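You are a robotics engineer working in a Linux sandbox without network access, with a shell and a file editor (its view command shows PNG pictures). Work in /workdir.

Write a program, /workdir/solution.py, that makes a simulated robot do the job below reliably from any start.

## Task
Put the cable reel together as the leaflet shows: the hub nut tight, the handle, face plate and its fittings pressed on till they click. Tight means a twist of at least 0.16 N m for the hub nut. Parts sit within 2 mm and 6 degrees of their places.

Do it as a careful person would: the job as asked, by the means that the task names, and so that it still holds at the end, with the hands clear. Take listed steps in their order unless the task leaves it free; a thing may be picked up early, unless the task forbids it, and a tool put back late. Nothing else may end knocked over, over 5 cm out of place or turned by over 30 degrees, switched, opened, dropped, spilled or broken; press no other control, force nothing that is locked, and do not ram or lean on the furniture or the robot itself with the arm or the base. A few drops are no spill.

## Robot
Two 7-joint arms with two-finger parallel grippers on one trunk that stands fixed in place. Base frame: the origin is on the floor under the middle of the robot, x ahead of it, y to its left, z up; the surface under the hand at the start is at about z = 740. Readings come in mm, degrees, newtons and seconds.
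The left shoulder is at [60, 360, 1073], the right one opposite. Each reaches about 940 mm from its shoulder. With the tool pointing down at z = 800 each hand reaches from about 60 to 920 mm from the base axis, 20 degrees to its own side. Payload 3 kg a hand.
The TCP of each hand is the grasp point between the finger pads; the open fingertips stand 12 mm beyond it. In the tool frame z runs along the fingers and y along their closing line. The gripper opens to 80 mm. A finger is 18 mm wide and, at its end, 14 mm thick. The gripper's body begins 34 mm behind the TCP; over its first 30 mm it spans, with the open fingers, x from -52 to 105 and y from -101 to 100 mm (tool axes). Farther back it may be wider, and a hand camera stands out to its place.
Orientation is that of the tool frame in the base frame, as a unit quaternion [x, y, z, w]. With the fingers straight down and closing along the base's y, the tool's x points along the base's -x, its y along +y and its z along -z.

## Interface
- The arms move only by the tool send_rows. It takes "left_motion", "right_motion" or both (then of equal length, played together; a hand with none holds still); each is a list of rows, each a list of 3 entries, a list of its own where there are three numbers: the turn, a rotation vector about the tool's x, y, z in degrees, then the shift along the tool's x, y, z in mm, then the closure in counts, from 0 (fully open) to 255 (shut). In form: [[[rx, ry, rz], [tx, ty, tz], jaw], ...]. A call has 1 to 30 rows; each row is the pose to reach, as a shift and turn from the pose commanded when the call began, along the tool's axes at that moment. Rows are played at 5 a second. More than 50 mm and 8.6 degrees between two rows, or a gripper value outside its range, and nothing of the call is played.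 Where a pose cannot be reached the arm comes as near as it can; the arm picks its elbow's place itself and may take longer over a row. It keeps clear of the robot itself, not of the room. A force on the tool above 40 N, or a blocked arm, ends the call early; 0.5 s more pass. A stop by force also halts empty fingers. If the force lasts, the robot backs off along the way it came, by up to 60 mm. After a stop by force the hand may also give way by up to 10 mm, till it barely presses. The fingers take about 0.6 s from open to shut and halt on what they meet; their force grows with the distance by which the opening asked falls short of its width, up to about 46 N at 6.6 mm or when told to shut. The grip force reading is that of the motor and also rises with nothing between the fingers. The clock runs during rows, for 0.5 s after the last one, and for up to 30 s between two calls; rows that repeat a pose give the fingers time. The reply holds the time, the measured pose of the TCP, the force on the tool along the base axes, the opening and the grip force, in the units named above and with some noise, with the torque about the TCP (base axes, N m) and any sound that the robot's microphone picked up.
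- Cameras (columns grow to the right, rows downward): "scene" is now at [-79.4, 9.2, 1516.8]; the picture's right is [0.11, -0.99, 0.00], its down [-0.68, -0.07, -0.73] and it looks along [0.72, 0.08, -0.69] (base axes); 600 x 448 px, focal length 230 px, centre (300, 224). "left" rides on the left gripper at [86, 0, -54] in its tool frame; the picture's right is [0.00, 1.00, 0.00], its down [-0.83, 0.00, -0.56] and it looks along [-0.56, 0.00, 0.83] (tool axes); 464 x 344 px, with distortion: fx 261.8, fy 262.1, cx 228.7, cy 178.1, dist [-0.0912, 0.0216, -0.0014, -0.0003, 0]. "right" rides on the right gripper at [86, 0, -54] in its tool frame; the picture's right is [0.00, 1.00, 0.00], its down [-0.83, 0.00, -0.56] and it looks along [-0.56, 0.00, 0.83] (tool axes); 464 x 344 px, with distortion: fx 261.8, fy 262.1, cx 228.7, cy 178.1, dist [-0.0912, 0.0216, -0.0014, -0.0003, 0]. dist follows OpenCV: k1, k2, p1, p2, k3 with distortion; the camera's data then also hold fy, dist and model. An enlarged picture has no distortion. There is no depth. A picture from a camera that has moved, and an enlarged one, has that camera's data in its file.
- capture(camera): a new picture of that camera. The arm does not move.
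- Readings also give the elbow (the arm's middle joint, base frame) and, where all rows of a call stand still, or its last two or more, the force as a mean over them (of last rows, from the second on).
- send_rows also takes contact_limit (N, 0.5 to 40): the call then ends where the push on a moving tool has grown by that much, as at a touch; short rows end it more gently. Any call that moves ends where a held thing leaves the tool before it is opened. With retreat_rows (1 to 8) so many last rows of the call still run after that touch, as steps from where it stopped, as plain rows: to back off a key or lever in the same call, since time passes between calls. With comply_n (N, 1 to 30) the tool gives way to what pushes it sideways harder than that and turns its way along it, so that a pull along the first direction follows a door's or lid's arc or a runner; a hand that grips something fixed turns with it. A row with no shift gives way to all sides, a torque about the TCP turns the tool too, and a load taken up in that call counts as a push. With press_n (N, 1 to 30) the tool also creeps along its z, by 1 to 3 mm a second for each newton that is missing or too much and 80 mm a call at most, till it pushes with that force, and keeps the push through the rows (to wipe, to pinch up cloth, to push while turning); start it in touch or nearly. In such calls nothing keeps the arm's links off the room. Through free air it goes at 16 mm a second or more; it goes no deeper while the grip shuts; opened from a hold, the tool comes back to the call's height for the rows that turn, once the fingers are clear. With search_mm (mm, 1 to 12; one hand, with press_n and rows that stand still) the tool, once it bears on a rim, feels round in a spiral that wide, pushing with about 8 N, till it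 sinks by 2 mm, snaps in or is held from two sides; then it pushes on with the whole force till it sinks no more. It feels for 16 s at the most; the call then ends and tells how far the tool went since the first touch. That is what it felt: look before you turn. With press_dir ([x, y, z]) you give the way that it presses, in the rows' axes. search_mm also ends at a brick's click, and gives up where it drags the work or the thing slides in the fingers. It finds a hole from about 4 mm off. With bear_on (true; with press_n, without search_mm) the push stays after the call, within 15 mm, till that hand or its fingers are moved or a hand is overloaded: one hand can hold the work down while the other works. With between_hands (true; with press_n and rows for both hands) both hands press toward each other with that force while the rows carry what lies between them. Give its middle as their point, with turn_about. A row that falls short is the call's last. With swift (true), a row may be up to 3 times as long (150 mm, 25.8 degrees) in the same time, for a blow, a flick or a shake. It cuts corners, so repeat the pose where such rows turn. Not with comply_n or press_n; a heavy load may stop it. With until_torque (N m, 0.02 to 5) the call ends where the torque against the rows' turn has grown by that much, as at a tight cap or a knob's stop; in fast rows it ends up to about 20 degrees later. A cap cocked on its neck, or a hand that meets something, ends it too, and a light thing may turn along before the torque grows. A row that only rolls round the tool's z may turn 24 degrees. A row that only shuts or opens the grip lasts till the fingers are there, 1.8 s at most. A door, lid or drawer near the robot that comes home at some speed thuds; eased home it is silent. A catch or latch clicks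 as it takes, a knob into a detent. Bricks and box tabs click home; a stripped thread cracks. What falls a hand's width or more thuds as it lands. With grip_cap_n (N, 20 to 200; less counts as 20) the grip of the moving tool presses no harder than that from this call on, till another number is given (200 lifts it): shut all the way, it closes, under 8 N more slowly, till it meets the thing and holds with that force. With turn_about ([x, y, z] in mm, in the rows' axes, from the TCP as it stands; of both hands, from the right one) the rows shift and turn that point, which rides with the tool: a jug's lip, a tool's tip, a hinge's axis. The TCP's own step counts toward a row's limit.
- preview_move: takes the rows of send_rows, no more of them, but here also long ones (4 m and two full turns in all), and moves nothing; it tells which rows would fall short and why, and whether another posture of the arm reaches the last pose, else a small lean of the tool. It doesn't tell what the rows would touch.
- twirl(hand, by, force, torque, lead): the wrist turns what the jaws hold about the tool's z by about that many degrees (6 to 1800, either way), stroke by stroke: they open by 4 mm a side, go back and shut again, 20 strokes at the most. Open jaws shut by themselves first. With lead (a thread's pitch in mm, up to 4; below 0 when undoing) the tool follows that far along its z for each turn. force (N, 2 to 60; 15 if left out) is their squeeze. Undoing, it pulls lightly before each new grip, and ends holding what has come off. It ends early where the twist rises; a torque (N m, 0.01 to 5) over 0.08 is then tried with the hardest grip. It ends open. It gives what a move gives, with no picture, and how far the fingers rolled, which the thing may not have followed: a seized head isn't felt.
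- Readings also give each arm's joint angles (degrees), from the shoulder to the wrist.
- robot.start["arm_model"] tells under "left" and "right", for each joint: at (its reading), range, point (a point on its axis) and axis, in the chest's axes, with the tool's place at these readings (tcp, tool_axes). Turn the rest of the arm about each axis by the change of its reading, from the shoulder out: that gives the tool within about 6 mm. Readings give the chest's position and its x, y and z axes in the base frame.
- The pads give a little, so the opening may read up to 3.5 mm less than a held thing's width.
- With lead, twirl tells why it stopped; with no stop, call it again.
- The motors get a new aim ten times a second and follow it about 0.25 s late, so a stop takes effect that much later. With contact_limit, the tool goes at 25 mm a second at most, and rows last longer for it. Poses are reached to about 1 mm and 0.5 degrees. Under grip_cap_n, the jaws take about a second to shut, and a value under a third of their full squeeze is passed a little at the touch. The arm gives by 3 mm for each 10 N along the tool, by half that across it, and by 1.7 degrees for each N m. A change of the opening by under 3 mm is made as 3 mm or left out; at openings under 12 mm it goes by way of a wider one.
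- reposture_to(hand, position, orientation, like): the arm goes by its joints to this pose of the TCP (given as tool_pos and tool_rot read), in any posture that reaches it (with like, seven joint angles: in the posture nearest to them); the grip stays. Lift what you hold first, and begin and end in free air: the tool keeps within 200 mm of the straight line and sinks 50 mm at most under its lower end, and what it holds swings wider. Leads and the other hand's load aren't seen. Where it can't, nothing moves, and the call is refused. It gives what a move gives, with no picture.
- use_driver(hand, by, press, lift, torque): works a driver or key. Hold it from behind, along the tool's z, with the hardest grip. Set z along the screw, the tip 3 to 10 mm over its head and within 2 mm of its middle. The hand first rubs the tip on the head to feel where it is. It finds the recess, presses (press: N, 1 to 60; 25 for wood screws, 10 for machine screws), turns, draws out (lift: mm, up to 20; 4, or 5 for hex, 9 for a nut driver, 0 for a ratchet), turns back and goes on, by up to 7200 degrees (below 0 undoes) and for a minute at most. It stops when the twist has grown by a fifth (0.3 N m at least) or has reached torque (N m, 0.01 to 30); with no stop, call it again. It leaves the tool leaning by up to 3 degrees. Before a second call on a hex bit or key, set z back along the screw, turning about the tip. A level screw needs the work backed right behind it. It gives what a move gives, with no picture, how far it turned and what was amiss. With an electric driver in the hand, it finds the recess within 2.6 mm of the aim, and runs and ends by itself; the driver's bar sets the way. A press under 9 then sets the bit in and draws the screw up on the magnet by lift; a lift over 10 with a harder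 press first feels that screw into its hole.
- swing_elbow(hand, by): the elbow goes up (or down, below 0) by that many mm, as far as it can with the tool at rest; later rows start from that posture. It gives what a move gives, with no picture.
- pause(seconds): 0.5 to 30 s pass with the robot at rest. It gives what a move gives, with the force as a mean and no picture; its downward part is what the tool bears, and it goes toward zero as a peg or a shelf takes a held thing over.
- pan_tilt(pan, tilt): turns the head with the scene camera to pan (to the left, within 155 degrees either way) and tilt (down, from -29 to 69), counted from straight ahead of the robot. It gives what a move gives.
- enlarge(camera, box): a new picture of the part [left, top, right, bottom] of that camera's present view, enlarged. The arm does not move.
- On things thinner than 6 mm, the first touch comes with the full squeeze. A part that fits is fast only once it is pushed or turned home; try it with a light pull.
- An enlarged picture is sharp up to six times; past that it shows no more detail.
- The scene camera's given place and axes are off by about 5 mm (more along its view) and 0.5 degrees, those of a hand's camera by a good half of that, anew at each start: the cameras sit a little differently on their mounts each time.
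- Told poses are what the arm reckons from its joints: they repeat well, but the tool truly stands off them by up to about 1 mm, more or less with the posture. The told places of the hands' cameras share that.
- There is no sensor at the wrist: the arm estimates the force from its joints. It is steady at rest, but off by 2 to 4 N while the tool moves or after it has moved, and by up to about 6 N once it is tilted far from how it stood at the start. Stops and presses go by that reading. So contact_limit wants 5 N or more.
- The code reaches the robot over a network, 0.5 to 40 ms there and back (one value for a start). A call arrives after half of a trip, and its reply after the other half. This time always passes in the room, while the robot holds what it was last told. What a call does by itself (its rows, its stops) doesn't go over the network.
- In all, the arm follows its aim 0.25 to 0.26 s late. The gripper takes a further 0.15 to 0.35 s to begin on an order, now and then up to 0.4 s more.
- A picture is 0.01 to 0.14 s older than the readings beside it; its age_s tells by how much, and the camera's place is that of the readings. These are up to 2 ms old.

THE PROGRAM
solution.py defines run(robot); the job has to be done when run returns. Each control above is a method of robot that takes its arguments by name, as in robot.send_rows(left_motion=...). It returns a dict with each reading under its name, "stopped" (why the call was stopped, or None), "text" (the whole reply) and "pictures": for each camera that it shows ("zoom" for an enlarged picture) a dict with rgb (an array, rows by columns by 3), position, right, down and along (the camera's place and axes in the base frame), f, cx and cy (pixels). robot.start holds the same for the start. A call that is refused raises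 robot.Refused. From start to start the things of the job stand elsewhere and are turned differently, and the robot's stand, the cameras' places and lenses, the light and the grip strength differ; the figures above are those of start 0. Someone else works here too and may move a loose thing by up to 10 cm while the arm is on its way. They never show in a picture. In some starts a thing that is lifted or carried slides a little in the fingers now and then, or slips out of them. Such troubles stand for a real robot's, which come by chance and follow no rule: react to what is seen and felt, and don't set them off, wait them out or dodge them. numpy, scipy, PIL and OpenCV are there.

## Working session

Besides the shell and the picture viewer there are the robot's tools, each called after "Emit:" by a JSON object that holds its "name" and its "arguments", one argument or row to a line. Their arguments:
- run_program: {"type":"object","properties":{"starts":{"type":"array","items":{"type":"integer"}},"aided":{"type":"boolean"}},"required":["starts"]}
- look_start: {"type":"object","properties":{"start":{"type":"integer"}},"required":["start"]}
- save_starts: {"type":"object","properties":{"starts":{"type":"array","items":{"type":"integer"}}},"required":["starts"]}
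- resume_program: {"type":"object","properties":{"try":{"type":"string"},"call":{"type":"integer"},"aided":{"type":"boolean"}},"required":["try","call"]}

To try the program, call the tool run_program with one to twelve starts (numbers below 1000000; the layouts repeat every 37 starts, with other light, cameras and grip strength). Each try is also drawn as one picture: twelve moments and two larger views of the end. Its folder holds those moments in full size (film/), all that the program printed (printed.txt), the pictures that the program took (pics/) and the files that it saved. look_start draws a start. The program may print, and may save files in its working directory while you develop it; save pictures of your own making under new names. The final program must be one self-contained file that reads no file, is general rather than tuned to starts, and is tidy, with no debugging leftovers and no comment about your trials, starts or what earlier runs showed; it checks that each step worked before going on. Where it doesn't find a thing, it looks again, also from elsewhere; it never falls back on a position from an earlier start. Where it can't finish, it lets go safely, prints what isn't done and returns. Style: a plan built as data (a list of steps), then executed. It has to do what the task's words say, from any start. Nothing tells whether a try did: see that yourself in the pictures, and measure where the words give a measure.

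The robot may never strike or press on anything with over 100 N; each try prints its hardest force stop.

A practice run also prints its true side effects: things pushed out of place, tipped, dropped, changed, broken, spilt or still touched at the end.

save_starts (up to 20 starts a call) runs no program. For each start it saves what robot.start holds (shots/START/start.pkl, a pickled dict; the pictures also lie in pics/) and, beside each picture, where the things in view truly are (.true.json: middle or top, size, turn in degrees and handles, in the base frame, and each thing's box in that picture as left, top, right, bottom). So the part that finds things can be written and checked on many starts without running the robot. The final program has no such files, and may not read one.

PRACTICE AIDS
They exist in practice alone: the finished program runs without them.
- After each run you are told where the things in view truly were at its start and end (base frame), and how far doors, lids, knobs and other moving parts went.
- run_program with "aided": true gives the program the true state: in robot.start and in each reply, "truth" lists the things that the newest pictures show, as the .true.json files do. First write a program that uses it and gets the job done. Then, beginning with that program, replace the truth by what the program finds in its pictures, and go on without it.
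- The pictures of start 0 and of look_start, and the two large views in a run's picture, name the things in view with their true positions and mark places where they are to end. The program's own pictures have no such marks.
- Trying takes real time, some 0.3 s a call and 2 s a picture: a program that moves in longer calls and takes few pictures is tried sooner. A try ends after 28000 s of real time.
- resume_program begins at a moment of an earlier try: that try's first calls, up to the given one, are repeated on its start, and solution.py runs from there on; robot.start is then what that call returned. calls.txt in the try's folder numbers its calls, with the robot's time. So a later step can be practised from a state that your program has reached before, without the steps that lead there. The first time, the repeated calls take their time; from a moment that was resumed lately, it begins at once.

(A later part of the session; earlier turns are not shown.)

```bash
cd /workdir && cat src/l_skills.py
```

```text
# ---------------------------------------------------------------- the work itself

THREAD_PITCH = 1.25
TIGHT = 0.4         # N m to which the nut is drawn, well over what is asked
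HOVER = 60          # from where a hand looks at what it is about to take


@dataclass
class Clip:
    """How a part is pressed on till it clicks."""
    point: tuple                # of the part, for the fingertips to press on
    gap: float                  # between the fingertips
    in_hand: bool = True        # whether it is first pressed as it is held


@dataclass(eq=False)
class Fitting:
    """A part's place on the reel, and how it gets there."""
    kind: Kind
    host: Kind
    seat: np.ndarray            # in the host's frame
    entry: float                # height over the seat at which it first meets the host
    drop: float = 0.0           # height over the seat at which it is let go
    snug: float = 3.0           # height over that under which it may stick, though it has found its way
    clip: Clip = None
    part: Part = None

    @property
    def in_shell(self):
        return self.seat if self.host is REEL_SHELL else PLATE_SEAT @ self.seat

    def holds(self, pose):
        """Whether a part at that pose in the host's frame is in this place."""
        middle = self.kind.solid.middle
        x, y, z = place(pose, middle) - place(self.seat, middle)
        return np.hypot(x, y) < 2.5 and -2.5 < z < self.drop + self.snug and tilt_of(self.kind.tidied(pose)) < 7


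class Fitter:
    def __init__(self, robot):
        self.link, self.bench = Link(robot), Bench()
        self.mover = Mover(self.link, self.bench)
        self.planner, self.eyes = self.mover.planner, Eyes(self.link, self.bench, self.mover)
        self.clipped = []       # the fittings so far that click

    # ------------------------------------------------------------ finding

    def survey(self):
        self.eyes.survey()

    def host(self, kind):
        if not any(part.kind is kind for part in self.bench.parts):
            self.eyes.find(kind)
        return self.bench.the(kind)

    def go_to_see(self, part, side=0, hand=None):
        """Bring a camera to one of two good views of a part; returns its hand."""
        distance, top = 130 + 1.2 * part.kind.solid.radius, place(part.pose, (*part.kind.solid.middle[:2], part.kind.solid.high[2]))
        _, hand, *tools = self.planner.viewpoints(top, distance, 60, hand or self.mover.active, [part])
        self.mover.travel(hand, tools[side], gap=60)
        return hand

    def look_from_above(self, part, hand=None, slack=(3, 3, 0.3, 0.1, 0.1, 3), reach=4):
        """Go and look at a part on the bench; returns whether it is there."""
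        return self.eyes.look(self.go_to_see(part, hand=hand), part, slack, reach)

    def sight_reel(self, hand=None):
        """Make sure where the reel stands, finding it anew if it has been moved."""
        shell = self.host(REEL_SHELL)
        top = next((part for part in self.bench.joined_to(shell) if part.kind is FACE_PLATE), shell)
        if not self.look_from_above(top, hand):
            self.eyes.find_reel(shell)
            if not self.look_from_above(top, hand):
                raise Setback("the reel isn't to be seen")

    # ------------------------------------------------------------ carrying

    def fetch(self, fitting):
        """Get the part for a fitting into a hand, well held; returns it with its seat, turned to suit that hand."""
        kind, host = fitting.kind, self.host(fitting.host)
        for _ in range(14):
            if self.mover.active.upper_arm_twist > 70:
                self.mover.park(self.mover.active)
            parts = self.bench.loose(kind) or [self.eyes.find(kind)]
            for part in parts:
                if fitting.holds(inverse(host.pose) @ part.pose):
                    return part, fitting.seat
            goal = shift(z=fitting.drop) @ host.pose @ fitting.seat
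            hop, part = min(((self.planner.route(part, goal, self.mover.active), part) for part in parts),
                            key=lambda pair: min(pair[0].price, 99) - 3 * pair[1].is_sure)
            if not part.is_sure:
                self.eyes.inspect(part)
            elif not np.isfinite(hop.price):
                part.is_sure = False
                raise Setback(f"there is no way to take the {kind.name} to its place")
            elif self.take(part, hop):
                if hop.is_last:
                    return part, fitting.seat @ inverse(goal) @ hop.end
                self.put_down(part, hop.end)
        raise Setback(f"the {kind.name} can't be got into a good hold")

    def approach(self, part, hop):
        """Bring the open fingers around a part, after a look at it; returns whether it was still there."""
        hand, mover = hop.hand, self.mover
        grasp = inverse(part.pose) @ hop.start @ hop.grasp
        hover = part.pose @ grasp @ shift(z=-HOVER - 0.5 * part.kind.solid.radius)
        hover[2, 3] = max(hover[2, 3], self.planner.clearance(hand, hover, hover, 60) + 20)
        mover.travel(hand, hover, gap=max(opening_for(hop.width), 40))
        lies_flat = part.kind.stance_of(part.pose)[1] < 0.5
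        if not self.eyes.look(hand, part, (3, 3, 0.3, 0.1, 0.1, 4) if lies_flat else (1.5, 1.5, 0.7, 1.5, 1.5, 2), 3.5):
            part.is_sure = False
            return False
        if part.kind.is_round:
            part.seen_at(moved_to(swung(hop.start[:3, 2] * np.sign(hop.start[:3, 2] @ part.pose[:3, 2]), part.pose[:3, 2])
                                  @ hop.start @ hop.grasp @ inverse(grasp), part.pose[:3, 3]))
        tool = part.pose @ grasp
        mover.travel(hand, shift(z=22) @ tool, gap=opening_for(hop.width))
        if hand.creep(tool, 7) and hand.pose[2, 3] > tool[2, 3] + 1.5:
            part.is_sure = False
            raise Setback(f"the fingers met something over the {part.kind.name}")
        hand.settle(tool, tolerance=0.5, tries=2)
        return True

    def take(self, part, hop):
        hand = hop.hand
        if part.kind is FACE_PLATE and hop.is_last:
            self.sight_reel(hand)       # the plate, once held, hides it
        grasp = inverse(part.pose) @ hop.start @ hop.grasp
        if not self.approach(part, hop):
            return False
        self.mover.grip(hand, part, hop.width)
        part.placing = part.pose @ grasp @ inverse(hop.grasp)
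        part.hand_over(holder=hand)
        part.placing[1, 3] = inverse(hop.grasp)[1, 3]
        self.mover.lift(hand, 15, 60)
        return True

    def put_down(self, part, pose):
        """Set the held part on the board at about that pose."""
        hand, kind = part.holder, part.kind
        self.mover.travel(hand, shift(z=20) @ pose @ inverse(part.placing))
        tool = pose @ inverse(part.placing)
        self.eyes.look_in_hand(hand, part)
        lowest = place(tool @ part.placing, kind.solid.creases[:, :3])[:, 2].min()
        hand.creep(shift(z=BOARD_TOP + 0.2 - lowest) @ tool, 6)
        self.mover.check_load(hand)
        self.mover.release(hand, part)
        part.placing = self.bench.settled(kind, part.pose, 25)
        part.is_sure = kind.stance_of(part.pose)[1] < 0.5
        self.mover.lift(hand, 25)

    def clear_hands(self):
        """After a setback: put down what is held, and come away."""
        for hand in self.mover.hands:
            part, hand.aim = self.bench.held_by(hand), hand.pose
            if part:
                self.mover.lift(hand, 25, 50)
                self.put_down(part, self.planner.way_out(hand, part))
                part.is_sure = False
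            elif hand.pose[2, 3] < SAFE_HEIGHT:
                if hand.reading("grip_force") > 5 and hand.gap > 2:
                    hand.open_to(min(hand.gap + 9, 80))
                hand.move(shift(z=SAFE_HEIGHT - hand.aim[2, 3]) @ hand.aim, speed=80)

    def recover(self):
        self.withdraw()
        if self.bench.parts:
            self.sight_reel()

    def withdraw(self):
        self.clear_hands()
        for hand in self.mover.hands:
            self.mover.park(hand)

    def make_room(self, fittings):
        """Slide the reel to where the coming fittings can be reached with ease, if it doesn't stand so."""
        self.sight_reel()
        shell, work = self.bench.the(REEL_SHELL), []
        for fitting in fittings:
            free = [part for part in self.bench.loose(fitting.kind) if all(part is not other for other, _ in work)]
            work += [(part, shift(z=fitting.drop) @ fitting.in_shell) for part in free[:1] if fitting.part is None]
        choice = self.planner.better_place(shell, work)
        if choice:
            member, hop = choice
            if not self.approach(member, hop):
                raise Setback("the reel isn't where it was")
            hand, start = hop.hand, shell.pose
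            self.mover.grip(hand, member, hop.width)
            hold, end = inverse(start) @ shift(z=0.3) @ hand.aim, hop.end @ inverse(member.pose) @ start
            count = int(max(norm((end - start)[:3, 3]) / 10, norm(turn_between(start, end)) / 5)) + 2
            stopped = hand.play([slid(start, end, share) @ hold for share in np.linspace(0, 1, count)])
            shell.seen_at(moved_to(levelled(hand.pose @ inverse(hold)), (*(hand.pose @ inverse(hold))[:2, 3], start[2, 3])))
            hand.open_to(opening_for(hop.width) + 2)
            self.mover.lift(hand, 35)
            self.sight_reel(hand)
            if stopped:
                raise Setback(f"the reel didn't slide freely ({stopped})")

    # ------------------------------------------------------------ fitting

    def fit_part(self, fitting):
        """Put a part in its place and, if it is one that clicks, press it home."""
        if fitting.clip and fitting not in self.clipped:
            self.clipped.append(fitting)
        if fitting.part is None:
            part, seat = self.fetch(fitting)
            if part.holder:
                self.insert(fitting, part, seat)
            part.host, part.placing, fitting.part = self.bench.the(fitting.host), seat, part
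            if part.kind is HUB_NUT:
                part.placing = shift(z=fitting.drop + 1) @ seat
        self.confirm(fitting)
        self.press_home()

    def insert(self, fitting, part, seat):
        """Lower the held part into its place, feeling for the way if it stops short, and let it go."""
        hand, mover, host = part.holder, self.mover, self.bench.the(fitting.host)

        def tool_at(height):
            return shift(z=height) @ host.pose @ seat @ inverse(part.placing)

        def rise():
            return part.pose[2, 3] - (host.pose @ seat)[2, 3]

        def is_in():
            return rise() < fitting.drop + fitting.snug or (fitting.clip and self.all_clicked())

        for twist in (0, 0, 1.5, -3):
            self.aim_at(part, host, tool_at(fitting.entry + (70 if part.kind is WINDING_DRUM else 25)))
            if not np.isfinite(tool_prices(hand, self.bench.relief(), tool_at(fitting.drop + 1)[None], np.array([hand.gap]))[0]):
                raise Setback(f"the {part.kind.name} has shifted too far in the fingers")
            seat = seat @ rot_z(twist)
            mover.go(hand, tool_at(fitting.entry + 3), 50)
            hand.settle(tool_at(fitting.entry + 3), part.placing[:3, 3], tries=3)
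            end = fitting.drop or -2
            hand.creep(tool_at(end), 6)
            for feel in ({"comply_n": 1}, {"search_mm": 3}):
                if not is_in():
                    hand.push(10, rows=4, **feel)
                    hand.ease()
                if not is_in():
                    hand.creep(shift(z=end - rise()) @ hand.aim, 6)
            mover.check_load(hand)
            if is_in() or rise() < fitting.entry - 10:
                break
            mover.lift(hand, fitting.entry + 6 - rise(), 40)
        else:
            raise Setback(f"the {part.kind.name} doesn't go into its place")
        if fitting.clip and fitting.clip.in_hand:
            self.bear_down(hand)
            hand.ease()
        mover.release(hand, part, host)
        mover.lift(hand, 30)

    def aim_at(self, part, host, tool):
        """From over the seat, see where the host is and how the part sits in the fingers."""
        hand = part.holder
        self.mover.travel(hand, tool)
        if not self.eyes.look_in_hand(hand, part):
            self.mover.check_load(hand)
            raise Setback(f"the {part.kind.name} can't be made out in the fingers")
        if part.kind is not FACE_PLATE and not self.eyes.look(hand, host, (1.5, 1.5, 0.3, 0.1, 0.1, 0.6)):
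            raise Setback("the reel isn't where it was")

    def all_clicked(self):
        return self.link.clicks >= len(self.clipped)

    def bear_down(self, hand):
        """Press down, harder and harder, until there is a click."""
        for force in (18, 30):
            if not self.all_clicked():
                hand.push(force, comply_n=1.5)

    def press_home(self):
        """Press on the clipped parts, the newest first, as long as a click is missing."""
        for fitting in reversed(self.clipped):
            if not self.all_clicked():
                self.poke(fitting)
        if not self.all_clicked():
            raise Setback(f"the {self.clipped[-1].kind.name} doesn't click")

    def poke(self, fitting):
        """Press on a placed part with the fingertips."""
        part, clip = fitting.part, fitting.clip
        yaws = range(0, 360, 15) if clip.gap == 0 else (90, 270) if part.kind is CARRYING_HANDLE else range(0, 360, 90)
        tools = [part.pose @ tool_pose(np.add(clip.point, 3 * UP), yaw, lean) @ shift(z=-FINGERTIP) for yaw in yaws for lean in (0, -8, 8)]
        price, hand, tool = self.planner.best_tool(tools, clip.gap, [part], self.mover.active)
        if not np.isfinite(price):
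            raise Setback(f"the {part.kind.name} is out of reach for pressing")
        self.mover.travel(hand, shift(z=fitting.snug + 6) @ tool, gap=clip.gap)
        hand.creep(shift(z=-8) @ tool, 6)
        for depth in (8, 14, 22):
            self.bear_down(hand)
            if not self.all_clicked():
                hand.play([shift(z=-depth) @ hand.aim] * 3)
        hand.ease()
        self.mover.go(hand, shift(z=30) @ tool, 60)

    def confirm(self, fitting):
        """See that a part sits in its place: from where the hand is, else from afresh."""
        part, hand = fitting.part, self.mover.active
        self.mover.travel(hand, shift(z=25 + 0.6 * part.kind.solid.radius) @ hand.aim, gap=max(hand.gap, 40))
        for attempt in range(3):
            if attempt:
                self.sight_reel()
                hand = self.go_to_see(part, attempt - 1)
            view = self.eyes.view(hand, place(part.pose, part.kind.solid.creases[:, :3]), 8, part)
            result = self.eyes.refit(part, view, (0.7, 0.7, 3, 1.5, 1.5, 1.5), fitting.snug)
            if result.score > SEEN and fitting.holds(inverse(part.host.pose) @ result.pose):
                return
        self.bench.lose(part)
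        fitting.part = None
        raise Setback(f"the {part.kind.name} doesn't sit in its place")

    # ------------------------------------------------------------ the nut and the plate's bearing

    def tighten(self, fitting):
        """Run the nut down, then draw it tight while pressing the reel onto the board."""
        if fitting.part is None:
            self.fit_part(fitting)
        nut, shell = fitting.part, fitting.part.host
        tools = [shell.pose @ nut.placing @ tool_pose((0, 0, 11 + PAD_CENTRE), yaw) for yaw in range(0, 360, 10)]
        hand = self.planner.best_tool(tools, 42, [nut], self.mover.active)[1]
        tool = min(tools, key=lambda pose: abs(hand.posture(pose[None])[3][0] + 45))
        self.mover.travel(hand, shift(z=HOVER) @ tool, gap=42)
        self.eyes.look(hand, shell, (1.5, 1.5, 0.3, 0.1, 0.1, 0.6))
        for _ in range(14):
            tool = moved_to(tool, place(nut.pose, (0, 0, 11 + PAD_CENTRE)))
            self.mover.go(hand, tool, 50)
            hand.settle(tool, tolerance=0.4, tries=2)
            reply = self.link.call("twirl", hand=hand.side, by=360, force=20, lead=THREAD_PITCH, torque=0.12)
            hand.aim = hand.pose
            height = max(nut.placing[2, 3] + hand.pose[2, 3] - tool[2, 3], fitting.seat[2, 3])
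            nut.placing = moved_to(nut.placing, (0, 0, height))
            if reply["stopped"] and height < fitting.seat[2, 3] + 2:
                break
        else:
            raise Setback("the hub nut doesn't run down")
        nut.placing = fitting.seat
        self.mover.go(hand, moved_to(tool, place(nut.pose, (0, 0, 11.5 + PAD_CENTRE))), 40)
        self.mover.grip(hand, nut, 31.2)
        slack, twist = hand.twist(), 0.0
        for _ in range(25):
            turned = hand.aim @ rot_z(2 if twist > 0.1 else 4)
            hand.play([turned] * 3, press_n=15)
            twist = hand.twist() - slack
            if twist > TIGHT:
                break
        hand.push(4)
        hand.open_to(42)
        self.mover.lift(hand, 30)
        self.confirm(fitting)
        if twist <= TIGHT:
            raise Setback("the hub nut doesn't come tight")

    def align_plate(self):
        """The plate turns with the drum: bring its label back toward the handle if it has been turned."""
        plate, handle, socket = (self.bench.the(kind) for kind in (FACE_PLATE, CARRYING_HANDLE, SOCKET_MODULE))
        for _ in range(3):
            self.sight_reel()
            seen = plate.pose
            if not self.look_from_above(handle, slack=(6, 6, 0.5, 0.2, 0.2, 4), reach=8):
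                raise Setback("the handle isn't to be seen")
            bearing = wrap(heading(place(inverse(seen), handle.middle)) + 90)
            plate.seen_at(seen)
            if abs(bearing) < 2.5:
                return
            _, hop = self.planner.slide([socket], seen @ rot_z(bearing) @ inverse(seen), self.bench.relief(socket))
            if np.isfinite(hop.price) and self.approach(socket, hop):
                self.mover.grip(hop.hand, socket, hop.width)
                self.mover.go(hop.hand, plate.pose @ rot_z(bearing) @ inverse(plate.pose) @ hop.hand.aim, 30)
                hop.hand.open_to(opening_for(hop.width))
                self.mover.lift(hop.hand, 35)
                plate.seen_at(seen @ rot_z(bearing))
        raise Setback("the face plate's label doesn't point to the handle")
```

```bash
cd /workdir && cat src/a_geo.py src/c_parts.py src/e_arm.py
```

```text
import functools
import itertools
from dataclasses import dataclass, field

import cv2
import numpy as np
from scipy.spatial.transform import Rotation


# ---------------------------------------------------------------- poses (4 x 4 matrices, mm and degrees)

UP = np.array([0.0, 0.0, 1.0])


def shift(x=0.0, y=0.0, z=0.0):
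    pose = np.eye(4)
    pose[:3, 3] = x, y, z
    return pose


def spin(vector):
    pose = np.eye(4)
    pose[:3, :3] = cv2.Rodrigues(np.radians(np.asarray(vector, float)))[0]
    return pose


def rot_x(angle):
    return spin((angle, 0, 0))


def rot_y(angle):
    return spin((0, angle, 0))


def rot_z(angle):
    return spin((0, 0, angle))


def inverse(pose):
    back = np.eye(4)
    back[:3, :3] = pose[:3, :3].T
    back[:3, 3] = -pose[:3, :3].T @ pose[:3, 3]
    return back


def place(pose, points):
    return np.asarray(points, float) @ pose[:3, :3].T + pose[:3, 3]


def spread(poses, points):
    """The points placed by each of an array of poses."""
    return points @ poses[:, :3, :3].transpose(0, 2, 1) + poses[:, None, :3, 3]


def moved_to(pose, position):
    moved = pose.copy()
    moved[:3, 3] = position
    return moved


def trued(pose):
    """The pose without the rounding errors of many products."""
    return moved_to(spin(turn_between(np.eye(4), pose)), pose[:3, 3])


def turn_between(a, b):
    """Rotation vector, in the outer frame, that turns pose a into pose b."""
    return Rotation.from_matrix(b[:3, :3] @ a[:3, :3].T).as_rotvec(degrees=True)


def nudged(pose, step, pivot):
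    """The pose shifted by step[:3] and turned by step[3:] about a pivot, all in the outer frame."""
    return shift(*(pivot + step[:3])) @ spin(step[3:]) @ shift(*-pivot) @ pose


def lattice(*axes):
    """All combinations of the given coordinates, as rows."""
    return np.stack(np.meshgrid(*axes, indexing="ij"), -1).reshape(-1, len(axes)).astype(float)


def norm(vector):
    return float(np.linalg.norm(vector))


def unit(vectors):
    vectors = np.asarray(vectors, float)
    return vectors / (np.linalg.norm(vectors, axis=-1, keepdims=True) + 1e-12)


def wrap(angle, period=360.0):
    return (angle + period / 2) % period - period / 2


def heading(vector):
    return float(np.degrees(np.arctan2(vector[1], vector[0])))


def compass(angle):
    return np.array([np.cos(np.radians(angle)), np.sin(np.radians(angle)), 0.0])


def angle_between(a, b):
    return float(np.degrees(np.arctan2(norm(np.cross(a, b)), np.dot(a, b))))


def swung(a, b):
    """The least turn that takes direction a to direction b."""
    axis = np.cross(a, b)
    return spin(unit(axis if norm(axis) > 1e-7 else np.cross(a, (0.6, 0.7, 0.3))) * angle_between(a, b))


def tilt_of(pose):
    return angle_between(pose[:3, 2], UP)


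def levelled(pose):
    return moved_to(swung(pose[:3, 2], UP) @ pose, pose[:3, 3])


# ---------------------------------------------------------------- the shapes of the parts and of the hand

SIDES = (-1, 1)
PEG_PINS = [73.5 * compass(angle)[:2] for angle in (90, 210, 330)]
CAP_PIN, LENS_PIN = (-50.3, 22.1), (50.3, 22.1)
LOBE = [(0, 0)] + [radius * compass(angle)[:2] for radius, angle in ((14.3, -18), (15.8, -9), (15.8, 9), (14.3, 18))]


def ring(inner, outer, height, inner_bevel, outer_bevel):
    a, b = inner_bevel, outer_bevel
    return Lathe([(inner + a, 0), (outer - b, 0), (outer, b), (outer, height - b),
                  (outer - b, height), (inner + a, height), (inner, height - a), (inner, a)])


def blind_hole(depth):
    return [tube(0, 3.4, 0.6, depth, cut=True), Lathe([(0, 0), (4, 0), (3.4, 0.6), (0, 0.6)], cut=True)]


SHELL = Solid([tube(89, 94, 8, 52), block(80, 96, -14, 14, 8, 52, cut=True), tube(0, 94, 0, 8),
               stud(7, 8, 31, 0.8), stud(4, 31, 45.2, 1)]
              + [block(86, 94, s * 14, s * 20, 8, 51.5) for s in SIDES]
              + [block(s * 36.2, s * 53.7, -112.8, -73, 0, 15.8) for s in SIDES]
              + [square(s * 45, -105, 6, 15.8, 30.8) for s in SIDES], 2.0)
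HANDLE = Solid([block(-52.4, 52.4, -25, -9.3, 0, 16.2)]
               + [block(s * 37, s * 53, -9.3, 24.4, 0, 17) for s in SIDES]
               + [square(s * 45, 17.4, 6.9, 0, 17, cut=True) for s in SIDES], 1.5)
GUIDE = Solid([block(-8.5, 8.5, -19, 19, 0, 42.6), Posed(tube(0, 4.25, -8.5, 8.5, cut=True), shift(z=21.3) @ rot_y(90))]
              + [block(-4.45, 4.45, s * 13.55, s * 19, 0, 42.6, cut=True) for s in SIDES], 1.5)
WASHER = Solid([ring(7.4, 18, 8, 1, 0.5)], 1.5)
DRUM = Solid([tube(7.4, 77.7, 0, 4.4), tube(54, 58, 4.4, 36.6), tube(7.4, 13.8, 4.4, 8.6)], 2.0)
NUT = Solid([Posed(Prism(LOBE, 3, 14.25), rot_z(angle)) for angle in range(0, 360, 36)]
            + [tube(0, 13.8, 3, 14.25), tube(0, 10, 0, 3), tube(0, 4.2, 0, 13.45, cut=True),
               Lathe([(0, 13.45), (4.2, 13.45), (5, 14.25), (0, 14.25)], cut=True)], 1.2)
PLATE = Solid([tube(0, 94, 6.6, 16.6), tube(84, 88, 0, 6.6), square(0, 0, 58.5, 16.6, 24.6),
               square(0, 0, 51.6, 6.6, 24.6, cut=True), block(-22.3, 22.3, -62.4, -42, 16.6, 16.9)]
              + [stud(3, 16.6, 25.7, 0.5, pin) for pin in PEG_PINS]
              + [stud(2.9, 16.6, 23.6, 0.5, pin) for pin in (CAP_PIN, LENS_PIN)], 2.0)
SOCKET = Solid([square(0, 0, 58.9, 17, 24.3), square(0, 0, 50, 0, 17), block(-2.55, 2.55, 6.5, 15.7, 17, 24.3, cut=True)]
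               + [block(s * 7.35, s * 15, -13.8, -8.6, 17, 24.3, cut=True) for s in SIDES], 1.5)
CAP = Solid([stud(8, 0, 11, 1.2), *blind_hole(8)], 0.8)
PEG = Solid([stud(7, 0, 24, 1.2), *blind_hole(12)], 0.8)

BOARD_HALF, MAT_INSET = np.array([180.0, 400.0]), 5.5       # x away from the robot, y to its left
BOARD = Solid([block(*(s * (half - inset) for half in BOARD_HALF for s in SIDES), low, high)
               for inset, low, high in ((0, -9.5, -0.3), (MAT_INSET, -0.3, 0))], 4.0)

PAD_CENTRE, PAD_HALF, FINGERTIP = 3.3, 8.75, 12.0       # in the tool's frame
PAD_OUTLINE = [(-8.75, -5.4), (8.75, -5.4), (8.75, 9.6), (5.45, FINGERTIP), (-5.45, FINGERTIP), (-8.75, 9.6)]
CAMERA_MOUNT = shift(86.3, 0, -54.3) @ rot_y(-34.2) @ rot_z(90)


def finger_faces(gap):
    return [rot_z(angle) @ shift(0, gap / 2, 0) for angle in (0, 180)]


def finger_pads(gap):
    """The two grooved pads, to calibrate a hand's camera on."""
    groove = [(-2.23, 0), (2.23, 0), (0, 1.57)]
    return Solid([piece for face in finger_faces(gap) for piece in (
        Posed(Prism(PAD_OUTLINE, -9.5, 0), face @ rot_x(90)),
        Posed(Prism(groove, -5.4, FINGERTIP, cut=True), face),
        Posed(Prism(groove, -PAD_HALF, PAD_HALF, cut=True), face @ shift(z=3.4) @ rot_y(90)))], 0.7)


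@functools.cache
def fingers(gap):
    """Both fingers with their flared shanks, as they stand in the camera's way."""
    shank = [(8, -5.4), (19, -36), (27, -36), (27, -26), (16.5, -5.4)]
    return Solid([piece for face in finger_faces(gap) for piece in (
        Posed(Prism(PAD_OUTLINE, -14.4, 0), face @ rot_x(90)),
        Posed(Prism(shank, -9.5, 9.5), face @ rot_z(90) @ rot_x(90)))], 2.0)


def slab(x0, x1, y0, y1, z0, z1, step):
    return lattice(*(np.linspace(a, b, int(abs(b - a) / step + 1.99)) for a, b in ((x0, x1), (y0, y1), (z0, z1))))


# Points that stand for the hand in checks of room: one finger, with y counted from its face, and all behind it.
FINGER_POINTS = np.vstack([slab(-8.75, 8.75, 0, 14.4, 12, 12, 5), slab(-9, 9, 0, 15.5, -5, 4, 9),
                           slab(-9.5, 9.5, 16, 21, -15, -15, 7), slab(-9.5, 9.5, 21, 27, -25, -25, 7)])
BODY_POINTS = np.vstack([slab(-22, 22, -100, 100, -34, -34, 12), slab(-32, 32, -100, 100, -95, -60, 35),
                         slab(-52, -36, -28, 28, -70, -46, 14), slab(79, 103, -13, 13, -75, -58, 13),
                         slab(40, 88, -13, 13, -48, -48, 13), slab(-50, 50, -50, 50, -260, -120, 50)])


def finger_points(gap):
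    return np.vstack([(FINGER_POINTS + (0, gap / 2, 0)) * (1, side, 1) for side in SIDES])


# ---------------------------------------------------------------- the arms

class Setback(Exception):
    """A step went wrong, and may be tried anew."""


POINTING_DOWN = rot_y(180)
UPPER_ARM, FOREARM, FOREARM_BEND, WRIST_OFFSET, WRIST_TO_TOOL = 326.6, 392.8, 12.1, 88.0, 207.0
EASY_POSTURE = (0, -30, 0, 150, 0, 60, 0)
ROLL_RANGE = (-192.0, 102.0)    # of the last joint, clear of its ends


def tool_pose(position, yaw=0.0, lean=0.0):
    """Fingers down; at yaw 0 the camera is on the robot's side, and a lean above 0 raises it."""
    return shift(*position) @ rot_z(yaw) @ POINTING_DOWN @ rot_y(lean)


def split_turn(pose):
    """A tool's orientation as its swing away from pointing down and its yaw."""
    swing = swung(-UP, pose[:3, 2])
    return turn_between(np.eye(4), swing), heading(-(swing.T @ pose)[:3, 0])


class Hand:
    """One arm with its gripper and camera."""

    def __init__(self, link, side):
        self.link, self.side, self.sign = link, side, 1 if side == "left" else -1
        model = link.robot.start["arm_model"][side]
        self.shoulder = np.array(link.robot.start["chest position"], float) + model["point"][0]
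        self.mount, self.tint, self.aim, self.jaw = CAMERA_MOUNT, 1.0, self.pose, 0

    def reading(self, name):
        return np.array(self.link.readings[f"{self.side}_{name}"], float)

    @property
    def pose(self):
        pose = shift(*self.reading("tool_pos"))
        pose[:3, :3] = Rotation.from_quat(self.reading("tool_rot")).as_matrix()
        return pose

    @property
    def gap(self):
        return float(self.reading("finger_gap"))

    @property
    def force(self):
        return self.reading("force")

    def posture(self, poses):
        """Stretch (mm), forearm twist, wrist bend and roll with the elbow up, for an array of tool poses."""
        fingers, flange = poses[:, :3, 2], poses[:, :3, 3] - WRIST_TO_TOOL * poses[:, :3, 2] - self.shoulder
        offset = unit(flange * (1, 1, 0))
        for _ in range(6):
            wrist = flange - WRIST_OFFSET * offset
            stretch, ahead = np.linalg.norm(wrist, axis=1), unit(wrist * (1, 1, 0))
            corner = (stretch ** 2 + FOREARM ** 2 - UPPER_ARM ** 2) / (2 * stretch * FOREARM)
            pitch = np.arcsin(wrist[:, 2] / stretch) - np.arccos(np.clip(corner, -1, 1)) - np.radians(FOREARM_BEND)
            forearm = ahead * np.cos(pitch)[:, None] + UP * np.sin(pitch)[:, None]
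            hinge = unit(np.cross(forearm, fingers))
            offset = np.cross(fingers, hinge)
        twist = np.degrees(np.arccos(np.clip((hinge * np.cross(UP, ahead)).sum(1), -1, 1)))
        bend = np.degrees(np.arccos(np.clip((forearm * fingers).sum(1), -1, 1)))
        roll = np.degrees(np.arctan2((offset * poses[:, :3, 1]).sum(1), -(offset * poses[:, :3, 0]).sum(1)))
        return stretch, twist, bend, wrap(-self.sign * roll + 45) - 45

    def strain(self, poses):
        """How awkward each tool pose is for this arm: 0 at ease, infinite out of reach."""
        stretch, twist, bend, roll = self.posture(poses)
        spare_roll = np.minimum(roll - ROLL_RANGE[0], ROLL_RANGE[1] - roll)
        cost = ((np.maximum(stretch - 660, 0) / 25) ** 2 + (np.maximum(30 - bend, 0) / 10) ** 2
                + (np.maximum(twist - 70, 0) / 25) ** 2 + (np.maximum(25 - spare_roll, 0) / 20) ** 2
                + 0.3 * (roll / 180) ** 2)
        fine = (stretch > 235) & (stretch < 708) & (bend > 7) & (bend < 150) & (twist < 115) & (spare_roll > 0)
        return np.where(fine, cost, np.inf)

    def line(self, start, end, speed):
        """Poses a row apart from start to end, turning the way that the wrist allows."""
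        (swing_a, yaw_a), (swing_b, yaw_b) = split_turn(start), split_turn(end)
        roll_a, roll_b = self.sign * self.posture(np.array([start, end]))[3]
        sweep = wrap(heading(end[:3, 3] - self.shoulder) - heading(start[:3, 3] - self.shoulder))
        turn = roll_b - roll_a + sweep + wrap(yaw_b - yaw_a - (roll_b - roll_a + sweep))
        count = int(max(norm(end[:3, 3] - start[:3, 3]) / (speed / 5), (abs(turn) + norm(swing_b - swing_a)) / 7.5)) + 1
        shares = np.arange(1, count + 1) / count
        if count > 1:
            shares = np.r_[0.35 / count, shares[:-1], 1 - 0.35 / count, 1]
        return [shift(*(start[:3, 3] + s * (end[:3, 3] - start[:3, 3]))) @ spin(swing_a + s * (swing_b - swing_a))
                @ rot_z(yaw_a + s * turn) @ POINTING_DOWN for s in shares]

    def play(self, poses, **options):
        """Send the tool through the poses; returns why it stopped early, if it did."""
        for first in range(0, len(poses), 20):
            back = inverse(self.aim)
            steps = [back @ pose for pose in poses[first:first + 20]]
            rows = [[turn_between(np.eye(4), step).tolist(), step[:3, 3].tolist(), self.jaw] for step in steps]
            reply = self.link.call("send_rows", **{f"{self.side}_motion": rows}, **options)
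            self.aim = trued(poses[first + len(steps) - 1])
            if reply["stopped"] or "press_n" in options:
                self.aim = self.pose
            if reply["stopped"]:
                return reply["stopped"]
        return None

    def trust_reading(self, share):
        """Rows count from the commanded pose, which is never told: keep its estimate near the measured one."""
        error = np.r_[self.pose[:3, 3] - self.aim[:3, 3], turn_between(self.aim, self.pose)]
        far = norm(error[:3]) > 1.5 or norm(error[3:]) > 0.8
        self.aim = nudged(self.aim, error * (1.0 if far else share), self.aim[:3, 3])

    def move(self, *poses, speed=220.0, **options):
        """Go through free air, in straight lines."""
        path = [pose for a, b in zip((self.aim, *poses), poses) for pose in self.line(a, b, speed)]
        stopped = self.play(path + path[-1:], **options)
        self.trust_reading(0.4)
        return stopped

    def settle(self, pose, point=(0, 0, 0), tolerance=0.2, tries=6):
        """Bring a point of the tool to within the tolerance, sideways, of where the pose has it."""
        for _ in range(tries):
            error = place(pose, point) - place(self.pose, point)
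            if norm(error[:2]) < tolerance and abs(error[2]) < 0.6 and norm(turn_between(self.pose, pose)) < 0.35:
                return
            self.trust_reading(0.6)
            self.move(pose, speed=40)

    @property
    def upper_arm_twist(self):
        """How far the arm has strayed from holding its elbow up."""
        return abs(self.reading("joint angles")[2])

    def straighten(self, pose):
        """Go to a pose in free air with the elbow up, if it has strayed."""
        if self.upper_arm_twist > 12:
            self.link.call("reposture_to", hand=self.side, position=pose[:3, 3].tolist(), like=list(EASY_POSTURE),
                           orientation=Rotation.from_matrix(pose[:3, :3]).as_quat().tolist())
            self.aim = self.pose

    def set_jaw(self, gap):
        """The opening to ask for with the next rows."""
        self.jaw = int(np.clip(round(255 * (1 - gap / 80)), 0, 255))

    def open_to(self, gap):
        self.set_jaw(gap)
        return self.play([self.aim] * 3)

    def creep(self, pose, limit):
        """Go slowly to a pose, or until the tool touches something."""
        return self.play(self.line(self.aim, pose, 25), contact_limit=limit)

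    def push(self, force, rows=6, **options):
        """Press straight down."""
        return self.play([self.aim] * rows, press_n=force, press_dir=(-self.aim[2, :3]).tolist(), **options)

    def ease(self):
        """End a push, which leaves the commanded pose far under the tool."""
        self.push(4, comply_n=1.5)
        self.aim = shift(z=-2.5) @ self.pose

    def rest(self):
        self.link.call("pause", seconds=0.5)

    def twist(self):
        """The torque on the tool about the upright, as a mean of some readings."""
        readings = []
        for _ in range(4):
            self.rest()
            readings.append(self.reading("moment")[2])
        return np.mean(readings)


class Link:
    """The line to the robot, with the newest readings and a count of the clips that hold."""

    def __init__(self, robot):
        self.robot, self.readings, self.clicks = robot, robot.start, 0

    def call(self, name, **arguments):
        reply = getattr(self.robot, name)(**arguments)
        if "t" in reply:
            self.readings = reply
        heard = " ".join(line for line in reply["text"].splitlines() if line.startswith("heard"))
        self.clicks += heard.count("snap") + heard.count("click") - heard.count("pop")
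        return reply

    def enlarge(self, camera, directions):
        """An enlarged picture that holds the given directions (in the camera's frame)."""
        lens = self.robot.start["pictures"][camera]
        size = np.array(lens["rgb"].shape[1::-1], float)
        flat = np.clip(directions[:, :2] / np.maximum(directions[:, 2:], 1.0), -1.4, 1.4)
        squared = (flat ** 2).sum(1, keepdims=True)
        k1, k2 = lens.get("dist", (0, 0))[:2]
        pixels = np.clip((lens["cx"], lens["cy"]) + lens["f"] * flat * (1 + k1 * squared + k2 * squared ** 2), 0, size)
        extent = size * np.clip((np.ptp(pixels, axis=0) / size).max(), 1 / 6, 1)
        corner = np.clip((pixels.min(0) + pixels.max(0) - extent) / 2, 0, size - extent)
        box = np.minimum(np.r_[corner, corner + extent], np.tile(size, 2))
        return self.zoom(camera, box)

    def zoom(self, camera, box):
        return self.call("enlarge", camera=camera, box=[float(side) for side in box])["pictures"]["zoom"]
```

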